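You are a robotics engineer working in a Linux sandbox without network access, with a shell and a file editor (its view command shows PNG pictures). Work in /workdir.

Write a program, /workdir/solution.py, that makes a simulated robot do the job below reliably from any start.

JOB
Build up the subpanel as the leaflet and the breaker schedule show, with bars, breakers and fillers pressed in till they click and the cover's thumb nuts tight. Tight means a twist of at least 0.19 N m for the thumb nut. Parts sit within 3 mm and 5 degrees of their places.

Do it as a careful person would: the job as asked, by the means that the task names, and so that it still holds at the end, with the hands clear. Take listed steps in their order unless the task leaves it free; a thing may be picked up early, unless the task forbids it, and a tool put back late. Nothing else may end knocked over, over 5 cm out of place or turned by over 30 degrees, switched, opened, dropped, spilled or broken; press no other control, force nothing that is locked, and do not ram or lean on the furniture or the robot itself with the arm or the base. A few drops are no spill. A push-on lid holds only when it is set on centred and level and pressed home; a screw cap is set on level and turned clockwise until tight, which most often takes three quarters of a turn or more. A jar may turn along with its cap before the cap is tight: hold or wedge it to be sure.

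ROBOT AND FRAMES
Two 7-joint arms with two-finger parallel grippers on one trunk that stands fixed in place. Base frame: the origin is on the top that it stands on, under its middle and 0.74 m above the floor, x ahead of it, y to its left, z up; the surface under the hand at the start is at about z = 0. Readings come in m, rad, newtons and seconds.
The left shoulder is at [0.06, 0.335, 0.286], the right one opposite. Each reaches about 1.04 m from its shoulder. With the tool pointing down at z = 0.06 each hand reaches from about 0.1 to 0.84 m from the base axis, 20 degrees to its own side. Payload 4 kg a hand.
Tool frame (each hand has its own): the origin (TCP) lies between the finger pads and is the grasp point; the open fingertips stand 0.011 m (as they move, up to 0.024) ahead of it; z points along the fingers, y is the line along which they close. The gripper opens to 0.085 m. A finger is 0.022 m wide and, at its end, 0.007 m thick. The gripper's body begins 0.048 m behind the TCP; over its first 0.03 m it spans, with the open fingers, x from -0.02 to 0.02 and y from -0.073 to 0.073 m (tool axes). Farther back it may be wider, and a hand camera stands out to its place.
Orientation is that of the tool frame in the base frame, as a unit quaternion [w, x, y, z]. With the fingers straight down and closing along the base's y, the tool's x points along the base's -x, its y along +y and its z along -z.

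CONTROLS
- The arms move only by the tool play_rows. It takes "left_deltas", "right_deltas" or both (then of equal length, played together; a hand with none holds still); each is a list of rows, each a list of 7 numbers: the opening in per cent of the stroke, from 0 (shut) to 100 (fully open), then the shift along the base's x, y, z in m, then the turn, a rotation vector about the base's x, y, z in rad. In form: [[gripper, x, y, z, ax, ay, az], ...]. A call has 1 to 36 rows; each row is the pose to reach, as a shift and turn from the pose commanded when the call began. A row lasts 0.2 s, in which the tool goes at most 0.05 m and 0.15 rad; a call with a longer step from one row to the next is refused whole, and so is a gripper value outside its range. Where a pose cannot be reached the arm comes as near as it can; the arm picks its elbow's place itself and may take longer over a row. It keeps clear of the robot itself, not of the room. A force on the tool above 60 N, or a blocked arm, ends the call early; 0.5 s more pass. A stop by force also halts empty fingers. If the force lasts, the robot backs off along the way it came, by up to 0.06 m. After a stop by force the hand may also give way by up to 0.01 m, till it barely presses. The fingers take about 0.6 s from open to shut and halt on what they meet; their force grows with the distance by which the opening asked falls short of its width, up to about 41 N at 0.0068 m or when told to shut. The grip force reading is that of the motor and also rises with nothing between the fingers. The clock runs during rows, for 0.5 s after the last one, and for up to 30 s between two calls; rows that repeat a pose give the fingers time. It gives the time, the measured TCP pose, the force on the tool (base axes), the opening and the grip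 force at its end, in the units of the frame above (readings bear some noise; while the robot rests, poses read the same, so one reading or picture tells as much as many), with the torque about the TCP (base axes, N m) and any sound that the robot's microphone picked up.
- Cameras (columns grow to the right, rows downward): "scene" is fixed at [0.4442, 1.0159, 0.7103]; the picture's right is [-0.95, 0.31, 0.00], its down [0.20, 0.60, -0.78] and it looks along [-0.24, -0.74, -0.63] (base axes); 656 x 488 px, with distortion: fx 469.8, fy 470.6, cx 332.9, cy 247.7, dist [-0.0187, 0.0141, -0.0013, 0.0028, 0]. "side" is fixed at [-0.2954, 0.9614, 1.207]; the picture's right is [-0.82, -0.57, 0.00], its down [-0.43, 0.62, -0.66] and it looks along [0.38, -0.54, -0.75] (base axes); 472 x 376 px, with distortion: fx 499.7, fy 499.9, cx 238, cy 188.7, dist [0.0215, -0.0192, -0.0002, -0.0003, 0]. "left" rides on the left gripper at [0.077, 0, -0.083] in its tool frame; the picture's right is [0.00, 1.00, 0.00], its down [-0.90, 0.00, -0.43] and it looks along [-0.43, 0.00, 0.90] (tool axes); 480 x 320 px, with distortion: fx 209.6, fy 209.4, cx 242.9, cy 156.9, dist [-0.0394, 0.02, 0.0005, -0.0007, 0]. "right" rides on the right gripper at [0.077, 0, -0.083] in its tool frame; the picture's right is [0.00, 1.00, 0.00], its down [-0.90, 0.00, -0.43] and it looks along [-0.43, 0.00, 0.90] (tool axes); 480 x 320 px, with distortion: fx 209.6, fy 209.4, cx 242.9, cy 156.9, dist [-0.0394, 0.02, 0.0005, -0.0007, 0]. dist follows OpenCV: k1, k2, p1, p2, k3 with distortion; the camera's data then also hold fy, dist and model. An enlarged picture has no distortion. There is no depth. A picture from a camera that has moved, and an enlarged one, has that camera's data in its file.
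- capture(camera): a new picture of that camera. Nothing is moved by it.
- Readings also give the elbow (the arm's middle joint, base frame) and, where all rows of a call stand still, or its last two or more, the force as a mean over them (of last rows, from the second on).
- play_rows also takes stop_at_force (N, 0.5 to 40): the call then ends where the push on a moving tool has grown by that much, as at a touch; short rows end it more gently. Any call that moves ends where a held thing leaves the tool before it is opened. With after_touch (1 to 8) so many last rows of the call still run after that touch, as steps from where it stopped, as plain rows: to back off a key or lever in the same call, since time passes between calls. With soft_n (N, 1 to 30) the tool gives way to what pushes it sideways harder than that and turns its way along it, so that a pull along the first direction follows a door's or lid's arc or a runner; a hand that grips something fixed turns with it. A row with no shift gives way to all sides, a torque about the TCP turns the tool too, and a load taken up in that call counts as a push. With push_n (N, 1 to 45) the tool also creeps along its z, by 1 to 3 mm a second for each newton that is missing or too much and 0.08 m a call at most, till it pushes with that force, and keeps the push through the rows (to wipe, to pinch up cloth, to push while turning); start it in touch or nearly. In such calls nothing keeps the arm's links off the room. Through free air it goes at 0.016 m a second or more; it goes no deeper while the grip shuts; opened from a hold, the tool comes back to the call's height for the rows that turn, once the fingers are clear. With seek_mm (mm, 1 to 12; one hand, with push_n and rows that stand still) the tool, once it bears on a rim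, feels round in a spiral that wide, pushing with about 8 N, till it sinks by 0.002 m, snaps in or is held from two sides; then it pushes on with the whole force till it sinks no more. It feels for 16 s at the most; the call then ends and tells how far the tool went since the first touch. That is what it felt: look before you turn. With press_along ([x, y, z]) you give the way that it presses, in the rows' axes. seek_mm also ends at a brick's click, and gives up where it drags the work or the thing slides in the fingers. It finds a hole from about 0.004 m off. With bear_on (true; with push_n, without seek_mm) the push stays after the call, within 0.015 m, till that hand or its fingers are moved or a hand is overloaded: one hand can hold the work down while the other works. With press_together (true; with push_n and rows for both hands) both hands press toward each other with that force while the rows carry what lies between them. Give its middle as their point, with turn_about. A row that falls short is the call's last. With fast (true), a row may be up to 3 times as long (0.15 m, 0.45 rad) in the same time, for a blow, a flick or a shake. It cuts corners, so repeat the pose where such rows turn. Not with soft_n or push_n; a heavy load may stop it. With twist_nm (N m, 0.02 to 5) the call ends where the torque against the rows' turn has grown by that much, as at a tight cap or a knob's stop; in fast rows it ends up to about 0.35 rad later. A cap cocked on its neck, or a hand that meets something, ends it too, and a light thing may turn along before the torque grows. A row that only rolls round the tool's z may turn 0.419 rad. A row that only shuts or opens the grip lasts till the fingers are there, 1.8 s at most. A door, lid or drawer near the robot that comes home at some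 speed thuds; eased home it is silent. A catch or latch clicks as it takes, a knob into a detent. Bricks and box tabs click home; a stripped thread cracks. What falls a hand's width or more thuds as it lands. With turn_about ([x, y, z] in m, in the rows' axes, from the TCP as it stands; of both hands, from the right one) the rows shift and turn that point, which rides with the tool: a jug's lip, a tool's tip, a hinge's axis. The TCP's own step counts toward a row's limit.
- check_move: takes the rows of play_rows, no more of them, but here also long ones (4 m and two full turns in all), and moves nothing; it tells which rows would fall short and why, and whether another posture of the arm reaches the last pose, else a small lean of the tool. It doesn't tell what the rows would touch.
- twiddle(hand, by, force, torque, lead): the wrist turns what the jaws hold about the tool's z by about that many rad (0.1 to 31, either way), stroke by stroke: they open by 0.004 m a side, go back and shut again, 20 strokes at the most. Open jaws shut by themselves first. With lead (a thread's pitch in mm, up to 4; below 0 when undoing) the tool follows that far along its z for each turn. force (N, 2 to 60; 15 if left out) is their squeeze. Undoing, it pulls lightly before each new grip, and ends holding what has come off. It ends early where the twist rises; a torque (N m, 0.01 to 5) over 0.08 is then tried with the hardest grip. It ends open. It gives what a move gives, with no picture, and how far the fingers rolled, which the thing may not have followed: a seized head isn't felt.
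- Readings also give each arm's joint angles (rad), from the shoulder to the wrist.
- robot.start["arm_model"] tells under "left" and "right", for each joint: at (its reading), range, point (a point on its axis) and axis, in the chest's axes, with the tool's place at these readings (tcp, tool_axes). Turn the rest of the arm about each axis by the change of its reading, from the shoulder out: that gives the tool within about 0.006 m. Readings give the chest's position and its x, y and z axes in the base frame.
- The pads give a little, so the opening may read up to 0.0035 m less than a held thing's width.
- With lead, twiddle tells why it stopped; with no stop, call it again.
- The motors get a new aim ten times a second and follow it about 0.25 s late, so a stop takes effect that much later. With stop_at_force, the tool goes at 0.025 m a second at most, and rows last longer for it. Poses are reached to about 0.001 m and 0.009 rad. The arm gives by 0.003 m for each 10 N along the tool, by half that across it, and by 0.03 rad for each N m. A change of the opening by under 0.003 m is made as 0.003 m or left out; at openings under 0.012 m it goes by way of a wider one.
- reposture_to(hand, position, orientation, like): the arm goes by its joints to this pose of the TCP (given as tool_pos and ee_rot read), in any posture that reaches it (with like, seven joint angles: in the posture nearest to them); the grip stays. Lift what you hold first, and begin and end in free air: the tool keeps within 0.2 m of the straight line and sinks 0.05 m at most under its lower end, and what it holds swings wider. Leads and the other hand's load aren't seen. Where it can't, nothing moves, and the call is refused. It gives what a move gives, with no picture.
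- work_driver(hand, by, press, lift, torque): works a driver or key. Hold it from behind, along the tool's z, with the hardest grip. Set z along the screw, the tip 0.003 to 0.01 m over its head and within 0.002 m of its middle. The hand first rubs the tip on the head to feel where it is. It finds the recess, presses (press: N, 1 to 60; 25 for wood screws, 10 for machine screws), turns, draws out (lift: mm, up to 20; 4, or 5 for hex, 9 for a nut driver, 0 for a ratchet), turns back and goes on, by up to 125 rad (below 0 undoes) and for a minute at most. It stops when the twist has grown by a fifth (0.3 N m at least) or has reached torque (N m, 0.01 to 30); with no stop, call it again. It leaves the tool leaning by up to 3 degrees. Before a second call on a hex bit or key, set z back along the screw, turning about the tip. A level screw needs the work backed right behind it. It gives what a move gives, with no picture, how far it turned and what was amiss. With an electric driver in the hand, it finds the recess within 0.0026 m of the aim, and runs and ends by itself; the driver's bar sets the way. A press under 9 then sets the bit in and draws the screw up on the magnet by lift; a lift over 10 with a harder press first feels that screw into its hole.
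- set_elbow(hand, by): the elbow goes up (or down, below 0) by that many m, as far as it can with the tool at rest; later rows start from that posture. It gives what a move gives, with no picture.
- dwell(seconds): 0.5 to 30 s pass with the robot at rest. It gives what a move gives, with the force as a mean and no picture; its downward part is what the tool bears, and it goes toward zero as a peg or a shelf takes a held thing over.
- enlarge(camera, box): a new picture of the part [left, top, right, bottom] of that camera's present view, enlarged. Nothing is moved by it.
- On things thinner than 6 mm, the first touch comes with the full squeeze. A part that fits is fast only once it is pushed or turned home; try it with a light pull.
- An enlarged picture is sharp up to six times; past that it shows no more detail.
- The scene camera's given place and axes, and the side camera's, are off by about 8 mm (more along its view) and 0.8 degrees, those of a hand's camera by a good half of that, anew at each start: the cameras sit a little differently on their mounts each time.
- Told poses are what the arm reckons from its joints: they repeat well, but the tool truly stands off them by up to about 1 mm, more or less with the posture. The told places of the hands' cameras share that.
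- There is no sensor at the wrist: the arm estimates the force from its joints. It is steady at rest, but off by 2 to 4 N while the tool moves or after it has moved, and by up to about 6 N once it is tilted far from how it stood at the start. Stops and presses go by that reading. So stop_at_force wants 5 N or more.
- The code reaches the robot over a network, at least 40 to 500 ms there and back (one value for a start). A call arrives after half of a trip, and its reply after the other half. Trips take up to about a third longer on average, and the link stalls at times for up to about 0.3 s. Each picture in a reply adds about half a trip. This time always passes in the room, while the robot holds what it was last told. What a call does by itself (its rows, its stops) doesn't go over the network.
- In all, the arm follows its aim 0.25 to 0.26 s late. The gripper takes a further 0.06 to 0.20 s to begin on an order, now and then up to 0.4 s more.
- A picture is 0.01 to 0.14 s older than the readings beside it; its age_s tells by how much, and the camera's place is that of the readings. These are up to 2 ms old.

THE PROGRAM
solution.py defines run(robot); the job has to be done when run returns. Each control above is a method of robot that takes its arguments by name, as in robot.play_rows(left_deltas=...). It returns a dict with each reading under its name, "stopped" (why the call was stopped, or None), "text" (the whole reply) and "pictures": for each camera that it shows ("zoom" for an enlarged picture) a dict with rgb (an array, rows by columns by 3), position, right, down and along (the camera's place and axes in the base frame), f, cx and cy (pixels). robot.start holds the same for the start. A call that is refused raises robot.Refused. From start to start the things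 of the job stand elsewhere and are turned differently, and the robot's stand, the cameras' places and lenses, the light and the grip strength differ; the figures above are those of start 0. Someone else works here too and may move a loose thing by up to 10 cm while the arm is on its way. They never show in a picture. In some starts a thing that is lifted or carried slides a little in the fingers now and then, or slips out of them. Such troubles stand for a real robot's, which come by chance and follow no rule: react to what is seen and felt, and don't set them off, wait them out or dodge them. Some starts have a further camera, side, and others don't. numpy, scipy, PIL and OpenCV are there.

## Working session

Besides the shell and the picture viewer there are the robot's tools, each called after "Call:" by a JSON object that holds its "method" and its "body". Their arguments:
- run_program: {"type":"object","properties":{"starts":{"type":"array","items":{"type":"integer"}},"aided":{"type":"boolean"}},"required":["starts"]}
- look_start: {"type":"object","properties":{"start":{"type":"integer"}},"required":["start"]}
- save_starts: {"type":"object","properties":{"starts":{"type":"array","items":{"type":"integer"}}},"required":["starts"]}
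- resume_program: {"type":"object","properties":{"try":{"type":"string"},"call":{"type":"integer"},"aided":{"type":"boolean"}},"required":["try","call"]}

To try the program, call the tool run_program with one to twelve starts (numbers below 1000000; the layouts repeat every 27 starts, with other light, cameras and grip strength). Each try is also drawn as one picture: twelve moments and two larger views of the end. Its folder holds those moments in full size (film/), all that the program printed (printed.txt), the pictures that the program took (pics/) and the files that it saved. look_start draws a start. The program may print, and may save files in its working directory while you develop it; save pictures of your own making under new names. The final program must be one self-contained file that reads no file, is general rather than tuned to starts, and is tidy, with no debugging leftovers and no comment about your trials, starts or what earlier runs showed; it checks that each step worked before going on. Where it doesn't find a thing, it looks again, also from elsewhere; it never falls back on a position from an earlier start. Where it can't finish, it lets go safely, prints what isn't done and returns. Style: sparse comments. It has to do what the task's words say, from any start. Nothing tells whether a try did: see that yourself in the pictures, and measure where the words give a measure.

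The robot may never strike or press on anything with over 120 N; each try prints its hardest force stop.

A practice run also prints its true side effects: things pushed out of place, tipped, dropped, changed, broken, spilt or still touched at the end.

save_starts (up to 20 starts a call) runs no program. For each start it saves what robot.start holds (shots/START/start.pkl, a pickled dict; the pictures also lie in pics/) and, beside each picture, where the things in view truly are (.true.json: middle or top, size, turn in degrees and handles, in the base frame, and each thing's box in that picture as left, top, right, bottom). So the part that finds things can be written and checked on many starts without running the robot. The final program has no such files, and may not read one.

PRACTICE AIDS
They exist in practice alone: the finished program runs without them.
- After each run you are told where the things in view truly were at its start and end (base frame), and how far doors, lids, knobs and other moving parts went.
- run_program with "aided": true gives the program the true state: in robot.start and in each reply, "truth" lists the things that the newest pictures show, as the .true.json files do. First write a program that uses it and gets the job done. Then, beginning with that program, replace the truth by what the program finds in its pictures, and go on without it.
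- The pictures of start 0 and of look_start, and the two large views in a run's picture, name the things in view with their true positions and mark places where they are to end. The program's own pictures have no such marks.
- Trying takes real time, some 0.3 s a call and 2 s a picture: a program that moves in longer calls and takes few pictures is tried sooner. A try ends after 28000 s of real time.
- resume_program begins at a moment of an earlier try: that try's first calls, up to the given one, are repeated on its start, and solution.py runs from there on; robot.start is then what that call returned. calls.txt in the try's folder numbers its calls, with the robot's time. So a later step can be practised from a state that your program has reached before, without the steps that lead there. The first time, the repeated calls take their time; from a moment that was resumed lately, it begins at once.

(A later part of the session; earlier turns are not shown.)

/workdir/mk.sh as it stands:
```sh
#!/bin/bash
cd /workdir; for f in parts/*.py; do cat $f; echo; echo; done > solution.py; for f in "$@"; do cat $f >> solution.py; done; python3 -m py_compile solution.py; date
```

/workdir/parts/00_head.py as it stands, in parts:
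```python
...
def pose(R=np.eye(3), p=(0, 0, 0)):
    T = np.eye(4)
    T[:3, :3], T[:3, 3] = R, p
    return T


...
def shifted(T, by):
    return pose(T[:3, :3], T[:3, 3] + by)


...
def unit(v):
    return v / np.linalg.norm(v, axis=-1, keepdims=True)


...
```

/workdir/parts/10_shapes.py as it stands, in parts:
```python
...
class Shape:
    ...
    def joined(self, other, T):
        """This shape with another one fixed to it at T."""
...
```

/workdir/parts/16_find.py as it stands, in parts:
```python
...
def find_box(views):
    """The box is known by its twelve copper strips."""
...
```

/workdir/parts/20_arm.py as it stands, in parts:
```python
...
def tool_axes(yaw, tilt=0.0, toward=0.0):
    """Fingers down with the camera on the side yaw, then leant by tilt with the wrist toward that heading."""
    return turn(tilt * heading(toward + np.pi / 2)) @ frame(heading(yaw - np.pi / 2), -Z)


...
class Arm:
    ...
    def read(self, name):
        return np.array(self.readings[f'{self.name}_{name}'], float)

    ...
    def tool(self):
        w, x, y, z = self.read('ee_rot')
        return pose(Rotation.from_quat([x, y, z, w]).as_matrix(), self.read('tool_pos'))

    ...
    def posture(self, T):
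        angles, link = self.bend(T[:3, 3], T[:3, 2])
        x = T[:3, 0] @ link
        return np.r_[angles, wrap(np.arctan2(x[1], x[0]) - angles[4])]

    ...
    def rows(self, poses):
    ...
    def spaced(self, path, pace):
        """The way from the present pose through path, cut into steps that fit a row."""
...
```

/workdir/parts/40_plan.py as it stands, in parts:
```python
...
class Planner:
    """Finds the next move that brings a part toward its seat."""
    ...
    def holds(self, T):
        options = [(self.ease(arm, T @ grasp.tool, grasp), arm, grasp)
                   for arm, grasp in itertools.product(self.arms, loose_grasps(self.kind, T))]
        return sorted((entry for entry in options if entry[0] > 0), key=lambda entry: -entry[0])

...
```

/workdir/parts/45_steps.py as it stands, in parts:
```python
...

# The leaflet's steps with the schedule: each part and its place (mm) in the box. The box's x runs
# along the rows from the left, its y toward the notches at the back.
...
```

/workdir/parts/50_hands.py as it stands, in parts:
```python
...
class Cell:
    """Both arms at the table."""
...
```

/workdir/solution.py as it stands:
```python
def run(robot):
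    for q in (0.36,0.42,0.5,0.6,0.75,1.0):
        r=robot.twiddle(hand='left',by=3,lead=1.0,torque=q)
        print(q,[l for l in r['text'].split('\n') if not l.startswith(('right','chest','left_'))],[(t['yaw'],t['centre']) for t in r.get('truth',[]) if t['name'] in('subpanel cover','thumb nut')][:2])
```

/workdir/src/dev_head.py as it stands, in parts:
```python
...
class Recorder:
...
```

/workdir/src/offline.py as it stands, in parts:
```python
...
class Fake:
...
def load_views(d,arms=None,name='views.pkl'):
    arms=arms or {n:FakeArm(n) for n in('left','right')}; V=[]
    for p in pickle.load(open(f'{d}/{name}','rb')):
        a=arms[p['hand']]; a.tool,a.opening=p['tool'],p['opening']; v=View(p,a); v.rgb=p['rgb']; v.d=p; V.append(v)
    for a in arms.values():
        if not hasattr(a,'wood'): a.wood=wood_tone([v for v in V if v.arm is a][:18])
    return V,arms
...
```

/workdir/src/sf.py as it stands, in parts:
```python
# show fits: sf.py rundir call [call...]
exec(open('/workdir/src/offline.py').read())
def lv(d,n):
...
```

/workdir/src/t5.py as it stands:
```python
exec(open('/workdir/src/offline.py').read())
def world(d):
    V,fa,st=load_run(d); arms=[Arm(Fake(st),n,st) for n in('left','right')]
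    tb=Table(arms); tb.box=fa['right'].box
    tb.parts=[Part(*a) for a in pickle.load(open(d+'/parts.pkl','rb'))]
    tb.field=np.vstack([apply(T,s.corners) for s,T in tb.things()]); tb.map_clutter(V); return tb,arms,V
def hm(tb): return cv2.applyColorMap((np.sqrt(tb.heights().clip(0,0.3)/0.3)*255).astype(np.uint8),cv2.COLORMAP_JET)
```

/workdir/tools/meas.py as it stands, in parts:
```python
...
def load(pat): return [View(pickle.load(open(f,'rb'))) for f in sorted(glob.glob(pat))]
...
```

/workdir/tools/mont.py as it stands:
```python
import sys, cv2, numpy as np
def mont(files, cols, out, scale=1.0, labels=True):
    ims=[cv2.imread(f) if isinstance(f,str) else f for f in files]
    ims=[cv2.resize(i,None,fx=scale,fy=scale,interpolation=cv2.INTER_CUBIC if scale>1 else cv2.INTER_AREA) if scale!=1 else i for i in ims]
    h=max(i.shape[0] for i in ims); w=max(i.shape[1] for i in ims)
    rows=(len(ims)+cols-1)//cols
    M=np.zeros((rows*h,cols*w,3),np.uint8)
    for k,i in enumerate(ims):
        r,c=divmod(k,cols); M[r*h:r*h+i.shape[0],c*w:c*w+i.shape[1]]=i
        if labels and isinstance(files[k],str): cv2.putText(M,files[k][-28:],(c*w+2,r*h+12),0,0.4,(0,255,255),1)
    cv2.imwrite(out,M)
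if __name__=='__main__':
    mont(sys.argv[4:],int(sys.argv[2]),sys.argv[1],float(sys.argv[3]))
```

```bash
cd /workdir && cat > /tmp/a.py <<'EOF'
exec(open('/workdir/src/offline.py').read())
ims=[]
for n in range(27):
    st=pickle.load(open(f'shots/{n}/start.pkl','rb'))
    best=None
    for cam in ('scene','side','left','right'):
        try: T=json.load(open(f'shots/{n}/pics/000_{cam}.true.json'))['things']
        except FileNotFoundError: continue
        for t in T:
            if 'schedule' in t['name']:
                b=t['box']; a=(b[2]-b[0])*(b[3]-b[1])
                if best is None or a>best[0]: best=(a,cam,b)
    if best:
        im=cv2.imread(f'shots/{n}/pics/000_{best[1]}.png'); b=best[2]
        im=cv2.resize(im[max(0,b[1]):b[3],max(0,b[0]):b[2]],(200,200),interpolation=cv2.INTER_CUBIC); cv2.putText(im,str(n),(5,20),0,0.6,(0,255,0),2); ims.append(im)
print(len(ims))
if ims: mont(ims,7,'v/a.png',1)
EOF
python3 /tmp/a.py; ls v | head -40
```

```text
0
a.png
b.png
c.png
cal0.pkl
d.png
e.png
f.png
```

```bash
cd /workdir && cat > /tmp/a.py <<'EOF'
exec(open('/workdir/src/offline.py').read())
ims=[]
for n in range(29):
    im=cv2.imread(f'shots/{n}/pics/000_scene.png'); hsv=cv2.cvtColor(im,cv2.COLOR_BGR2HSV)
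    import json
    c=json.load(open(f'shots/{n}/pics/000_scene.json'))
    ims.append(cv2.resize(im,None,fx=0.5,fy=0.5,interpolation=cv2.INTER_AREA)); cv2.putText(ims[-1],str(n),(5,20),0,0.6,(0,255,0),2)
mont(ims[:20],5,'v/a.png',1)
EOF
python3 /tmp/a.py
```

```text
(no output)
```

View /workdir/v/a.png

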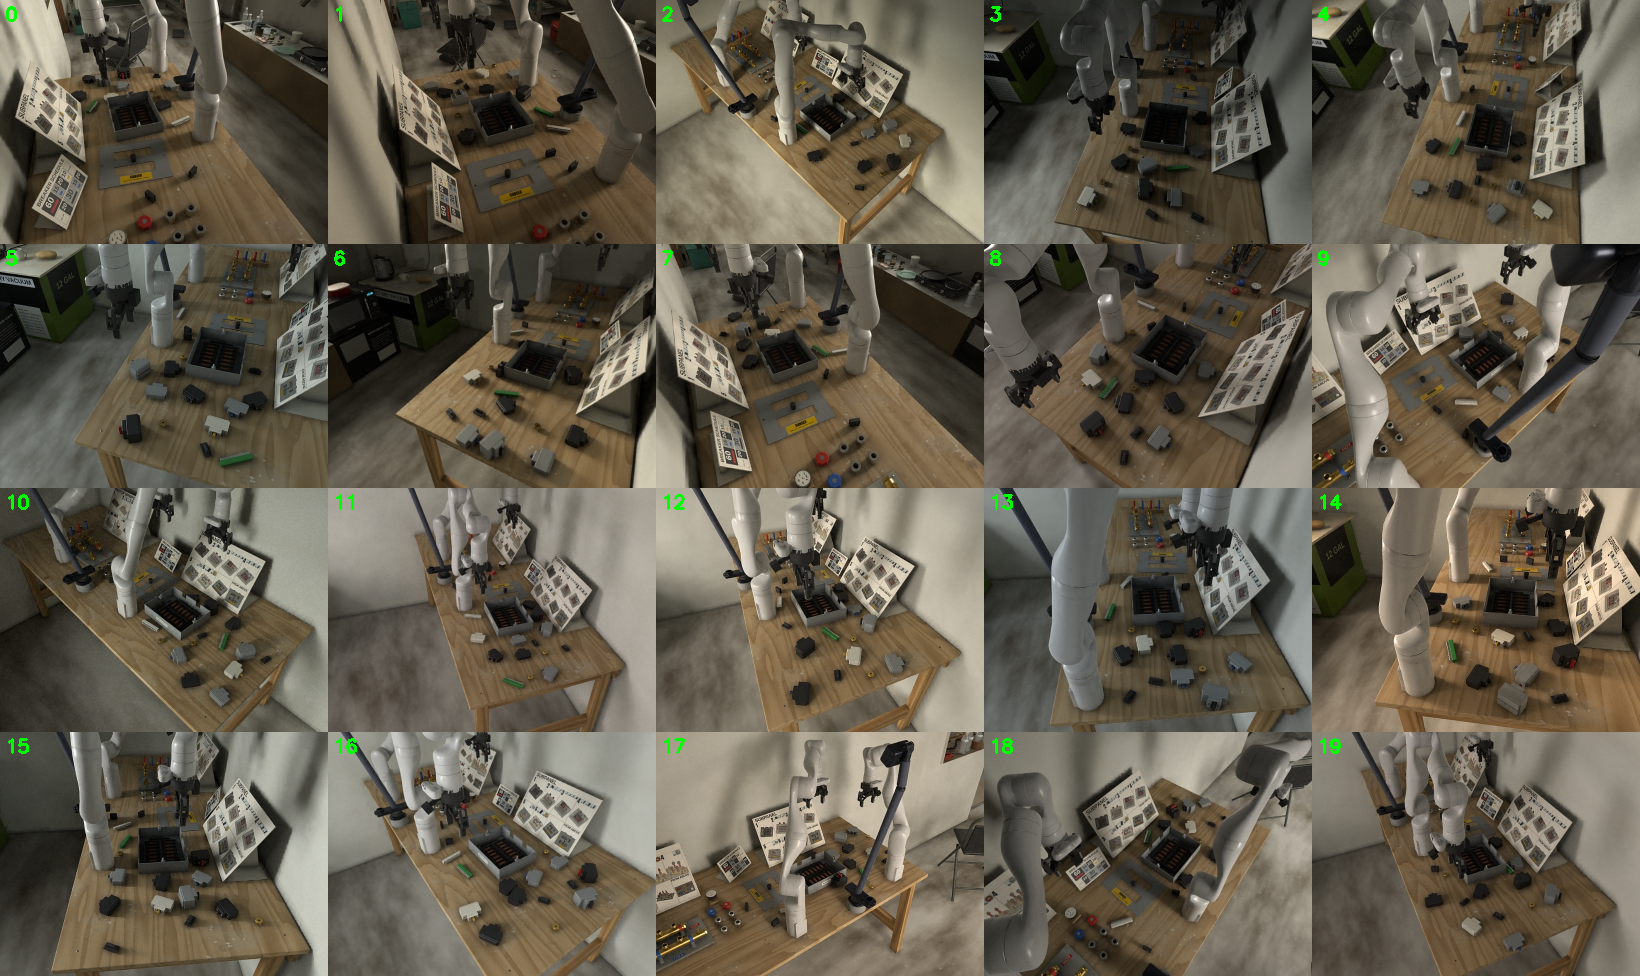

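```bash
cd /workdir && cat > /tmp/a.py <<'EOF'
exec(open('/workdir/src/offline.py').read())
C={0:(60,192,45),1:(447,197,42),2:(828,66,26),7:(730,443,40),9:(1383,352,30),10:(168,555,24),12:(838,540,24),16:(505,798,22),17:(735,862,26),18:(1092,872,32),19:(1490,802,24),11:(528,562,22)}
ims=[]
for n,(x,y,r) in C.items():
    im=cv2.imread(f'shots/{n}/pics/000_scene.png'); x=2*(x%328); y=2*(y%244); r*=2
    im=cv2.resize(im[max(0,y-r):y+r,max(0,x-r):x+r],(300,300),interpolation=cv2.INTER_CUBIC); cv2.putText(im,str(n),(5,20),0,0.6,(0,255,0),2); ims.append(im)
mont(ims,4,'v/a.png',1)
EOF
python3 /tmp/a.py
```

```text
(no output)
```

View /workdir/v/a.png

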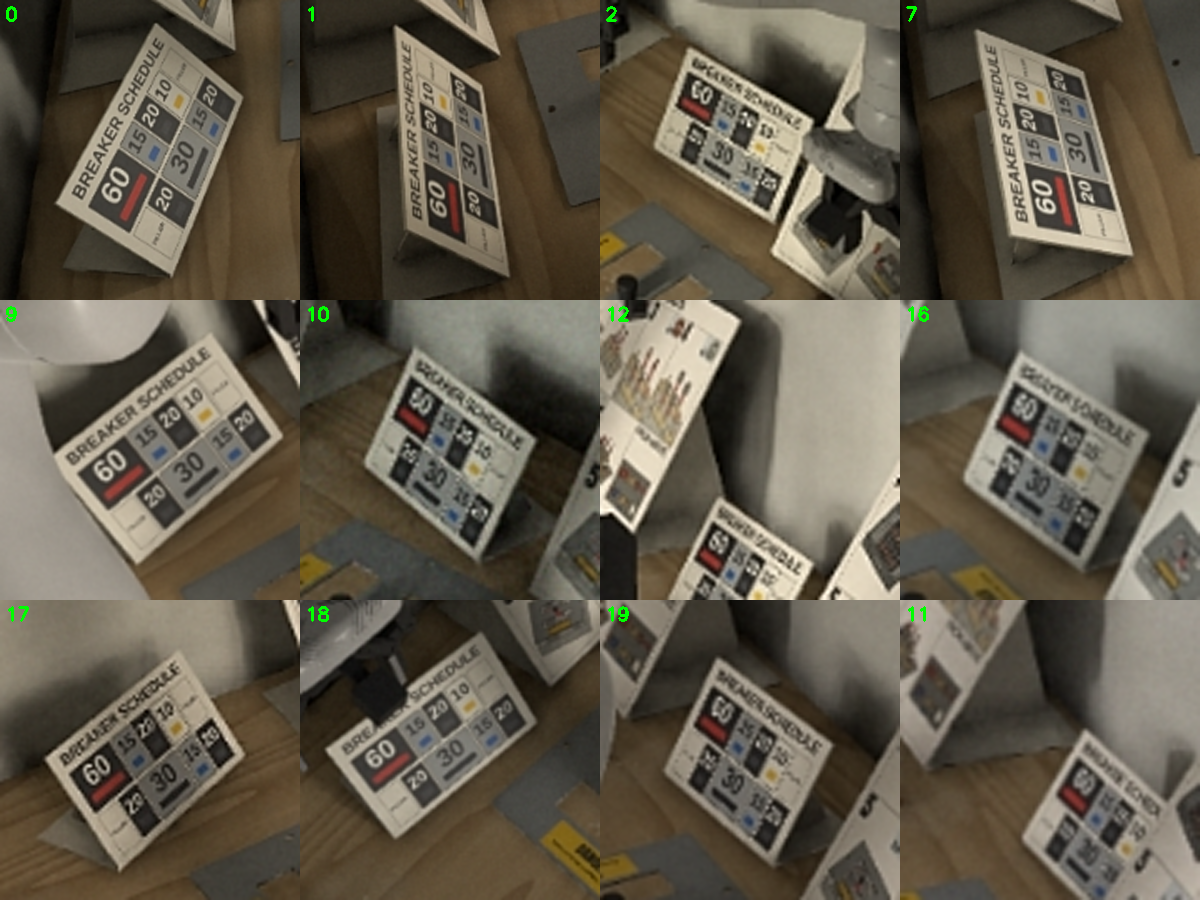

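```bash
cd /workdir && cat > /tmp/a.py <<'EOF'
exec(open('/workdir/src/t5.py').read())
ims=[]
for d in ('011_start3','012_start9','012_start10','012_start5'):
    tb,arms,V=world('runs/'+d); im=hm(tb)[::-1,::-1].copy(); cv2.putText(im,d,(5,20),0,0.6,(0,255,0),2); ims.append(im)
    print(d,tb.box[:2,3]); 
    for name,p in STEPS:
        part=next(q for q in tb.parts if q.name==name); t=time.time()
        P=Planner(tb,arms,part,tb.box@pose(p=np.array(p)*MM),[])
        print(' ',name[:2],[(m.arm.name[0],round(np.degrees(np.arccos(-m.grasp.tool[2,2]))),round(float(e),2)) for e,m in P.seatings][:2],len(P.holds(part.pose)),end=';')
        tb.built=tb.built.joined(part.shape,pose(p=np.array(p)*MM))
    print()
mont(ims,2,'v/a.png',0.8)
EOF
timeout 300 python3 -u /tmp/a.py
```

```text
011_start3 [ 0.27 -0.43]
  ca [('r', 0, 0.5), ('r', 0, 0.5)] 24;  ca [('r', 0, 0.5), ('r', 0, 0.5)] 24;  ne [('l', 0, 0.42), ('l', 0, 0.42)] 4;  gr [('r', 0, 0.47), ('r', 0, 0.47)] 31;  60 [('l', 24, 0.35), ('l', 24, 0.35)] 20;  15 [('r', 0, 0.5), ('r', 0, 0.5)] 6;  20 [('r', 0, 0.5), ('r', 0, 0.5)] 17;  10 [('r', 0, 0.5), ('r', 0, 0.5)] 17;  20 [('l', 24, 0.35), ('l', 12, 0.41)] 17;  30 [('l', 24, 0.35), ('l', 24, 0.35)] 21;  15 [('r', 24, 0.35), ('r', 12, 0.39)] 6;  20 [('r', 0, 0.35), ('r', 0, 0.35)] 17;  co [('r', 0, 0.35), ('r', 0, 0.35)] 0;  fi [('r', 0, 0.5), ('r', 0, 0.5)] 25;  fi [('l', 24, 0.35), ('l', 12, 0.46)] 25;  th [('l', 0, 0.43), ('l', 0, 0.43)] 12;  th [('r', 0, 0.5), ('r', 0, 0.5)] 12;
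012_start9 [ 0.32 -0.28]
  ca [('l', 0, 0.5), ('l', 0, 0.5)] 34;  ca [] 34;  ne [('l', 0, 0.5), ('l', 0, 0.5)] 49;  gr [('r', 0, 0.42), ('r', 0, 0.42)] 17;  60 [('l', 0, 0.5), ('l', 0, 0.5)] 29;  15 [('l', 0, 0.5), ('l', 0, 0.5)] 34;  20 [('l', 12, 0.46), ('l', 12, 0.46)] 9;  10 [('l', 12, 0.46), ('l', 12, 0.45)] 21;  20 [('l', 0, 0.5), ('l', 0, 0.5)] 9;  30 [('l', 0, 0.5), ('l', 0, 0.5)] 11;  15 [('l', 0, 0.34), ('l', 0, 0.34)] 34;  20 [('l', 24, 0.35), ('l', 24, 0.35)] 9;  co [('l', 0, 0.5), ('l', 0, 0.5)] 0;  fi [('l', 12, 0.4), ('l', 12, 0.4)] 19;  fi [('l', 0, 0.5), ('l', 0, 0.5)] 19;  th [('l', 0, 0.5), ('l', 0, 0.5)] 38;  th [('r', 0, 0.5), ('r', 0, 0.5)] 38;
012_start10 [ 0.22 -0.53]
  ca [('r', 0, 0.5), ('r', 0, 0.5)] 23;  ca [('r', 0, 0.5), ('r', 0, 0.5)] 23;  ne [] 0;  gr [('r', 0, 0.5), ('r', 0, 0.5)] 44;  60 [('r', 0, 0.47), ('r', 0, 0.47)] 9;  15 [('r', 0, 0.5), ('r', 0, 0.5)] 19;  20 [('r', 0, 0.5), ('r', 0, 0.5)] 28;  10 [('r', 0, 0.5), ('r', 0, 0.5)] 20;  20 [('r', 24, 0.35), ('r', 12, 0.46)] 28;  30 [('r', 0, 0.33), ('r', 0, 0.33)] 31;  15 [('r', 0, 0.5), ('r', 0, 0.5)] 19;  20 [('r', 0, 0.5), ('r', 0, 0.5)] 28;  co [('r', 0, 0.5), ('r', 0, 0.5)] 0;  fi [('r', 0, 0.5), ('r', 0, 0.5)] 4;  fi [('l', 24, 0.34), ('l', 24, 0.34)] 4;  th [] 36;  th [('r', 0, 0.5), ('r', 0, 0.5)] 36;
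012_start5 [ 0.32 -0.38]
  ca [('r', 0, 0.5), ('r', 0, 0.5)] 0;  ca [('r', 0, 0.5), ('r', 0, 0.5)] 0;  ne [('l', 0, 0.5), ('l', 0, 0.5)] 5;  gr [('r', 0, 0.5), ('r', 0, 0.44)] 45;  60 [('l', 12, 0.46), ('l', 12, 0.43)] 24;  15 [('r', 0, 0.5), ('r', 0, 0.5)] 22;  20 [('r', 0, 0.5), ('r', 0, 0.5)] 17;  10 [('r', 0, 0.5), ('r', 0, 0.5)] 28;  20 [('l', 24, 0.35), ('l', 24, 0.35)] 17;  30 [('l', 24, 0.33), ('l', 24, 0.35)] 9;  15 [('l', 24, 0.35), ('l', 24, 0.35)] 22;  20 [('l', 24, 0.34), ('l', 24, 0.34)] 17;  co [('r', 0, 0.5), ('r', 12, 0.46)] 0;  fi [('r', 0, 0.5), ('r', 0, 0.5)] 1;  fi [('l', 24, 0.35), ('l', 24, 0.35)] 1;  th [('l', 0, 0.5), ('l', 0, 0.5)] 49;  th [('r', 0, 0.5), ('r', 0, 0.5)] 49;
```

View /workdir/v/a.png

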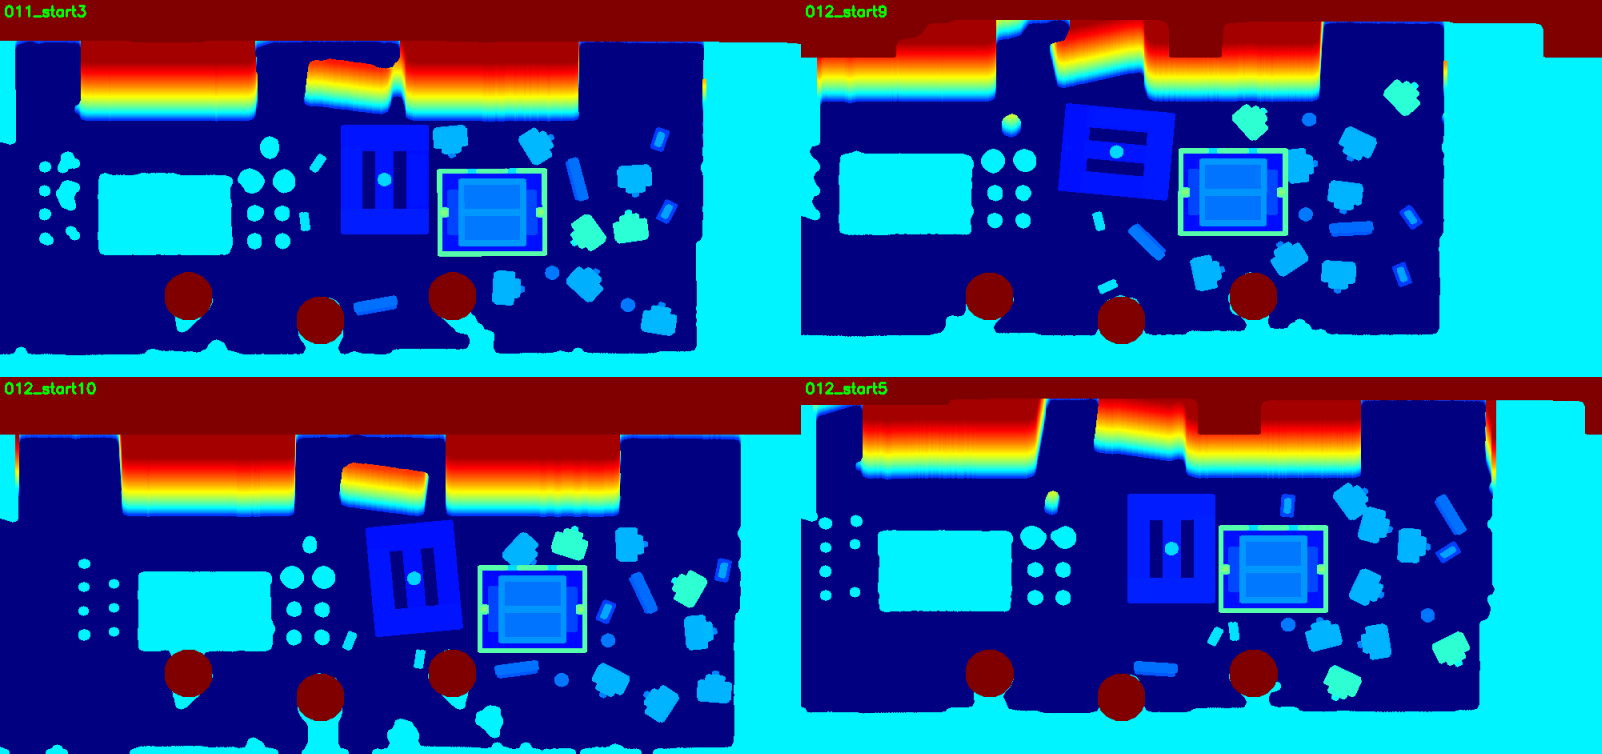

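```bash
cd /workdir && cat > /tmp/a.py <<'EOF'
exec(open('/workdir/src/offline.py').read())
st=pickle.load(open('runs/012_start10/start.pkl','rb')); a=Arm(Fake(st),'right',st)
np.set_printoptions(precision=4)
print(np.array(st['arm_model']['right']['range']).T, a.lengths, a.shoulder)
for s in (2,6,11,12):
    V,fa=load_views(f'runs/012_start{s}'); print(s,find_box(V).pose[:2,3])
EOF
timeout 300 python3 -u /tmp/a.py
./mk.sh src/dev_head.py; cat >> solution.py <<'EOF'
def run(robot):
    robot=Recorder(robot); c=Cell(robot); arm=c.arms[1]
    d=unit(np.array([0.16,-0.074,0]))
    for z in (0.095,0.045):
      for r in (0.26,0.22,0.2,0.19,0.176,0.16):
        T=max((pose(tool_axes(y*DEG),arm.shoulder*(1,1,0)+r*d+z*Z) for y in (60,-120)),key=lambda T:-abs(arm.posture(T)[6]))
        path=arm.arc([arm.tool,shifted(T,0.1*d+0.1*Z)])+[shifted(T,0.1*Z),T]
        poses=arm.spaced(path,0.045)[-36:]
        t=robot.check_move(right_deltas=arm.rows(poses))['text']
        print(z,r,arm.posture(T),t[:330].replace('\n',' '))
EOF
```

```text
[[-3.0543 -2.1991 -3.0543  0.0349 -3.0543 -2.042  -3.0543]
 [ 3.0543  2.1991  3.0543  2.5307  3.0543  2.042   3.0543]] [0.4208 0.3144 0.3095] [ 0.0599 -0.33    0.2858]
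2 [ 0.3238 -0.3888]
6 [ 0.3138 -0.4846]
11 [ 0.2714 -0.5318]
12 [ 0.3173 -0.3853]
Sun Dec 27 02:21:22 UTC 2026
```

Call:
{"method": "run_program", "body": {"starts": [10], "aided": true}}

```text
start 10: the program ran to its end; ended at 4 s after 12 calls; force stops 0; side effects: none; picture: runs/018_start10/film.png
truly, at the start (base frame, m): cable entry middle [0.141, -0.073, 0.017], turned -23.0 degrees; cable entry middle [0.095, -0.247, 0.017], turned -8.0 degrees; subpanel cover middle [0.297, -0.234, 0.016], turned -175.0 degrees; double breaker middle [0.39, -0.626, 0.025], turned 162.0 degrees; single breaker middle [0.035, -0.721, 0.012], turned -27.0 degrees; single breaker middle [0.36, -0.508, 0.012], turned 47.0 degrees; single breaker middle [0.163, -0.952, 0.012], turned 96.0 degrees; single breaker middle [-0.012, -0.843, 0.012], turned -124.0 degrees; double breaker middle [0.276, -0.914, 0.025], turned -120.0 degrees; single breaker middle [0.027, -0.985, 0.012], turned 176.0 degrees; single breaker middle [0.382, -0.778, 0.012], turned 91.0 degrees; neutral bar middle [0.07, -0.491, 0.007], turned -172.0 degrees; ground bar middle [0.259, -0.807, 0.007], turned 115.0 degrees; filler plate middle [0.317, -1.006, 0.012], turned 79.0 degrees; thumb nut middle [0.042, -0.603, 0.008], turned 83.0 degrees; filler plate middle [0.213, -0.714, 0.012], turned -113.0 degrees
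truly, at the end (base frame, m): cable entry middle [0.141, -0.073, 0.017], turned -23.0 degrees; cable entry middle [0.095, -0.247, 0.017], turned -8.0 degrees; subpanel cover middle [0.297, -0.234, 0.016], turned -175.0 degrees; double breaker middle [0.39, -0.626, 0.025], turned 162.0 degrees; single breaker middle [0.035, -0.721, 0.012], turned -27.0 degrees; single breaker middle [0.36, -0.508, 0.012], turned 47.0 degrees; single breaker middle [0.163, -0.952, 0.012], turned 96.0 degrees; single breaker middle [-0.012, -0.843, 0.012], turned -124.0 degrees; double breaker middle [0.276, -0.914, 0.025], turned -120.0 degrees; single breaker middle [0.027, -0.985, 0.012], turned 176.0 degrees; single breaker middle [0.382, -0.778, 0.012], turned 91.0 degrees; neutral bar middle [0.07, -0.491, 0.007], turned -172.0 degrees; ground bar middle [0.259, -0.807, 0.007], turned 115.0 degrees; filler plate middle [0.317, -1.006, 0.012], turned 79.0 degrees; thumb nut middle [0.042, -0.603, 0.008], turned 83.0 degrees; filler plate middle [0.213, -0.714, 0.012], turned -113.0 degrees
.26 [-0.43  0.3   0.    2.4   0.    0.45 -1.48] every row is in reach
0.095 0.22 [-0.43  0.24  0.    2.51  0.    0.39 -1.48] every row is in reach
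0.095 0.2 [-0.43  0.21  0.    2.57  0.    0.37 -1.48] every row is in reach
0.095 0.19 [-0.43  0.19  0.    2.59  0.    0.36 -1.48] right hand would fall short: row 35 (row 35: joint 4 at its end (1 is at the shoulder); short by 0.029 m and 0.0 rad; no clear posture reaches the last pose from here; it does with the tool turned by [0.14, 0.227, 0.0] rad about the base axes)
0.095 0.176 [-0.43  0.17  0.    2.63  0.    0.34 -1.48] right hand would fall short: row 35 (row 35: joint 4 at its end (1 is at the shoulder); short by 0.042 m and 0.0 rad; no clear posture reaches the last pose from here; it does with the tool turned by [0.14, 0.227, 0.0] rad about the base axes)
0.095 0.16 [-0.43  0.14  0.    2.67  0.    0.33 -1.48] right hand would fall short: row 34, 35 (row 34: joint 4 at its end (1 is at the shoulder); short by 0.019 m and 0.0 rad; no clear posture reaches the last pose from here; it does with the tool turned by [0.14, 0.227, 0.0] rad about the base axes)
0.045 0.26 [-0.43  0.47  0.    2.45  0.    0.22 -1.48] every row is in reach
0.045 0.22 [-0.43  0.44  0.    2.57  0.    0.13 -1.48] every row is in reach
0.045 0.2 [-0.43  0.43  0.    2.63  0.    0.08 -1.48] right hand would fall short: row 34, 35 (row 34: joint 4 at its end (1 is at the shoulder); short by 0.018 m and 0.0 rad; no clear posture reaches the last pose from here; it does with the tool turned by [0.14, 0.227, 0.0] rad about the base axes)
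0.045 0.19 [-0.43  0.43  0.    2.66  0.    0.05 -1.48] right hand would fall short: row 34, 35 (row 34: joint 4 at its end (1 is at the shoulder); short by 0.031 m and 0.0 rad; no clear posture reaches the last pose from here; it does with the tool turned by [0.14, 0.227, 0.0] rad about the base axes)
0.045 0.176 [-0.43  0.43  0.    2.71  0.    0.01 -1.48] right hand would fall short: row 33, 34, 35 (row 33: joint 4 at its end (1 is at the shoulder); short by 0.006 m and 0.0 rad; no clear posture reaches the last pose from here; it does with the tool turned by [0.14, 0.227, 0.0] rad about the base axes)
0.045 0.16 [-0.43  0.43  0.    2.76  3.14  0.05 -1.48] right hand would fall short: row 10, 11, 12 (row 10: joint 4 at its end (1 is at the shoulder); short by 0.023 m and 0.0 rad; no clear posture reaches the last pose from here; it does with the tool turned by [-0.07, 0.244, 0.0] rad about the base axes)
```

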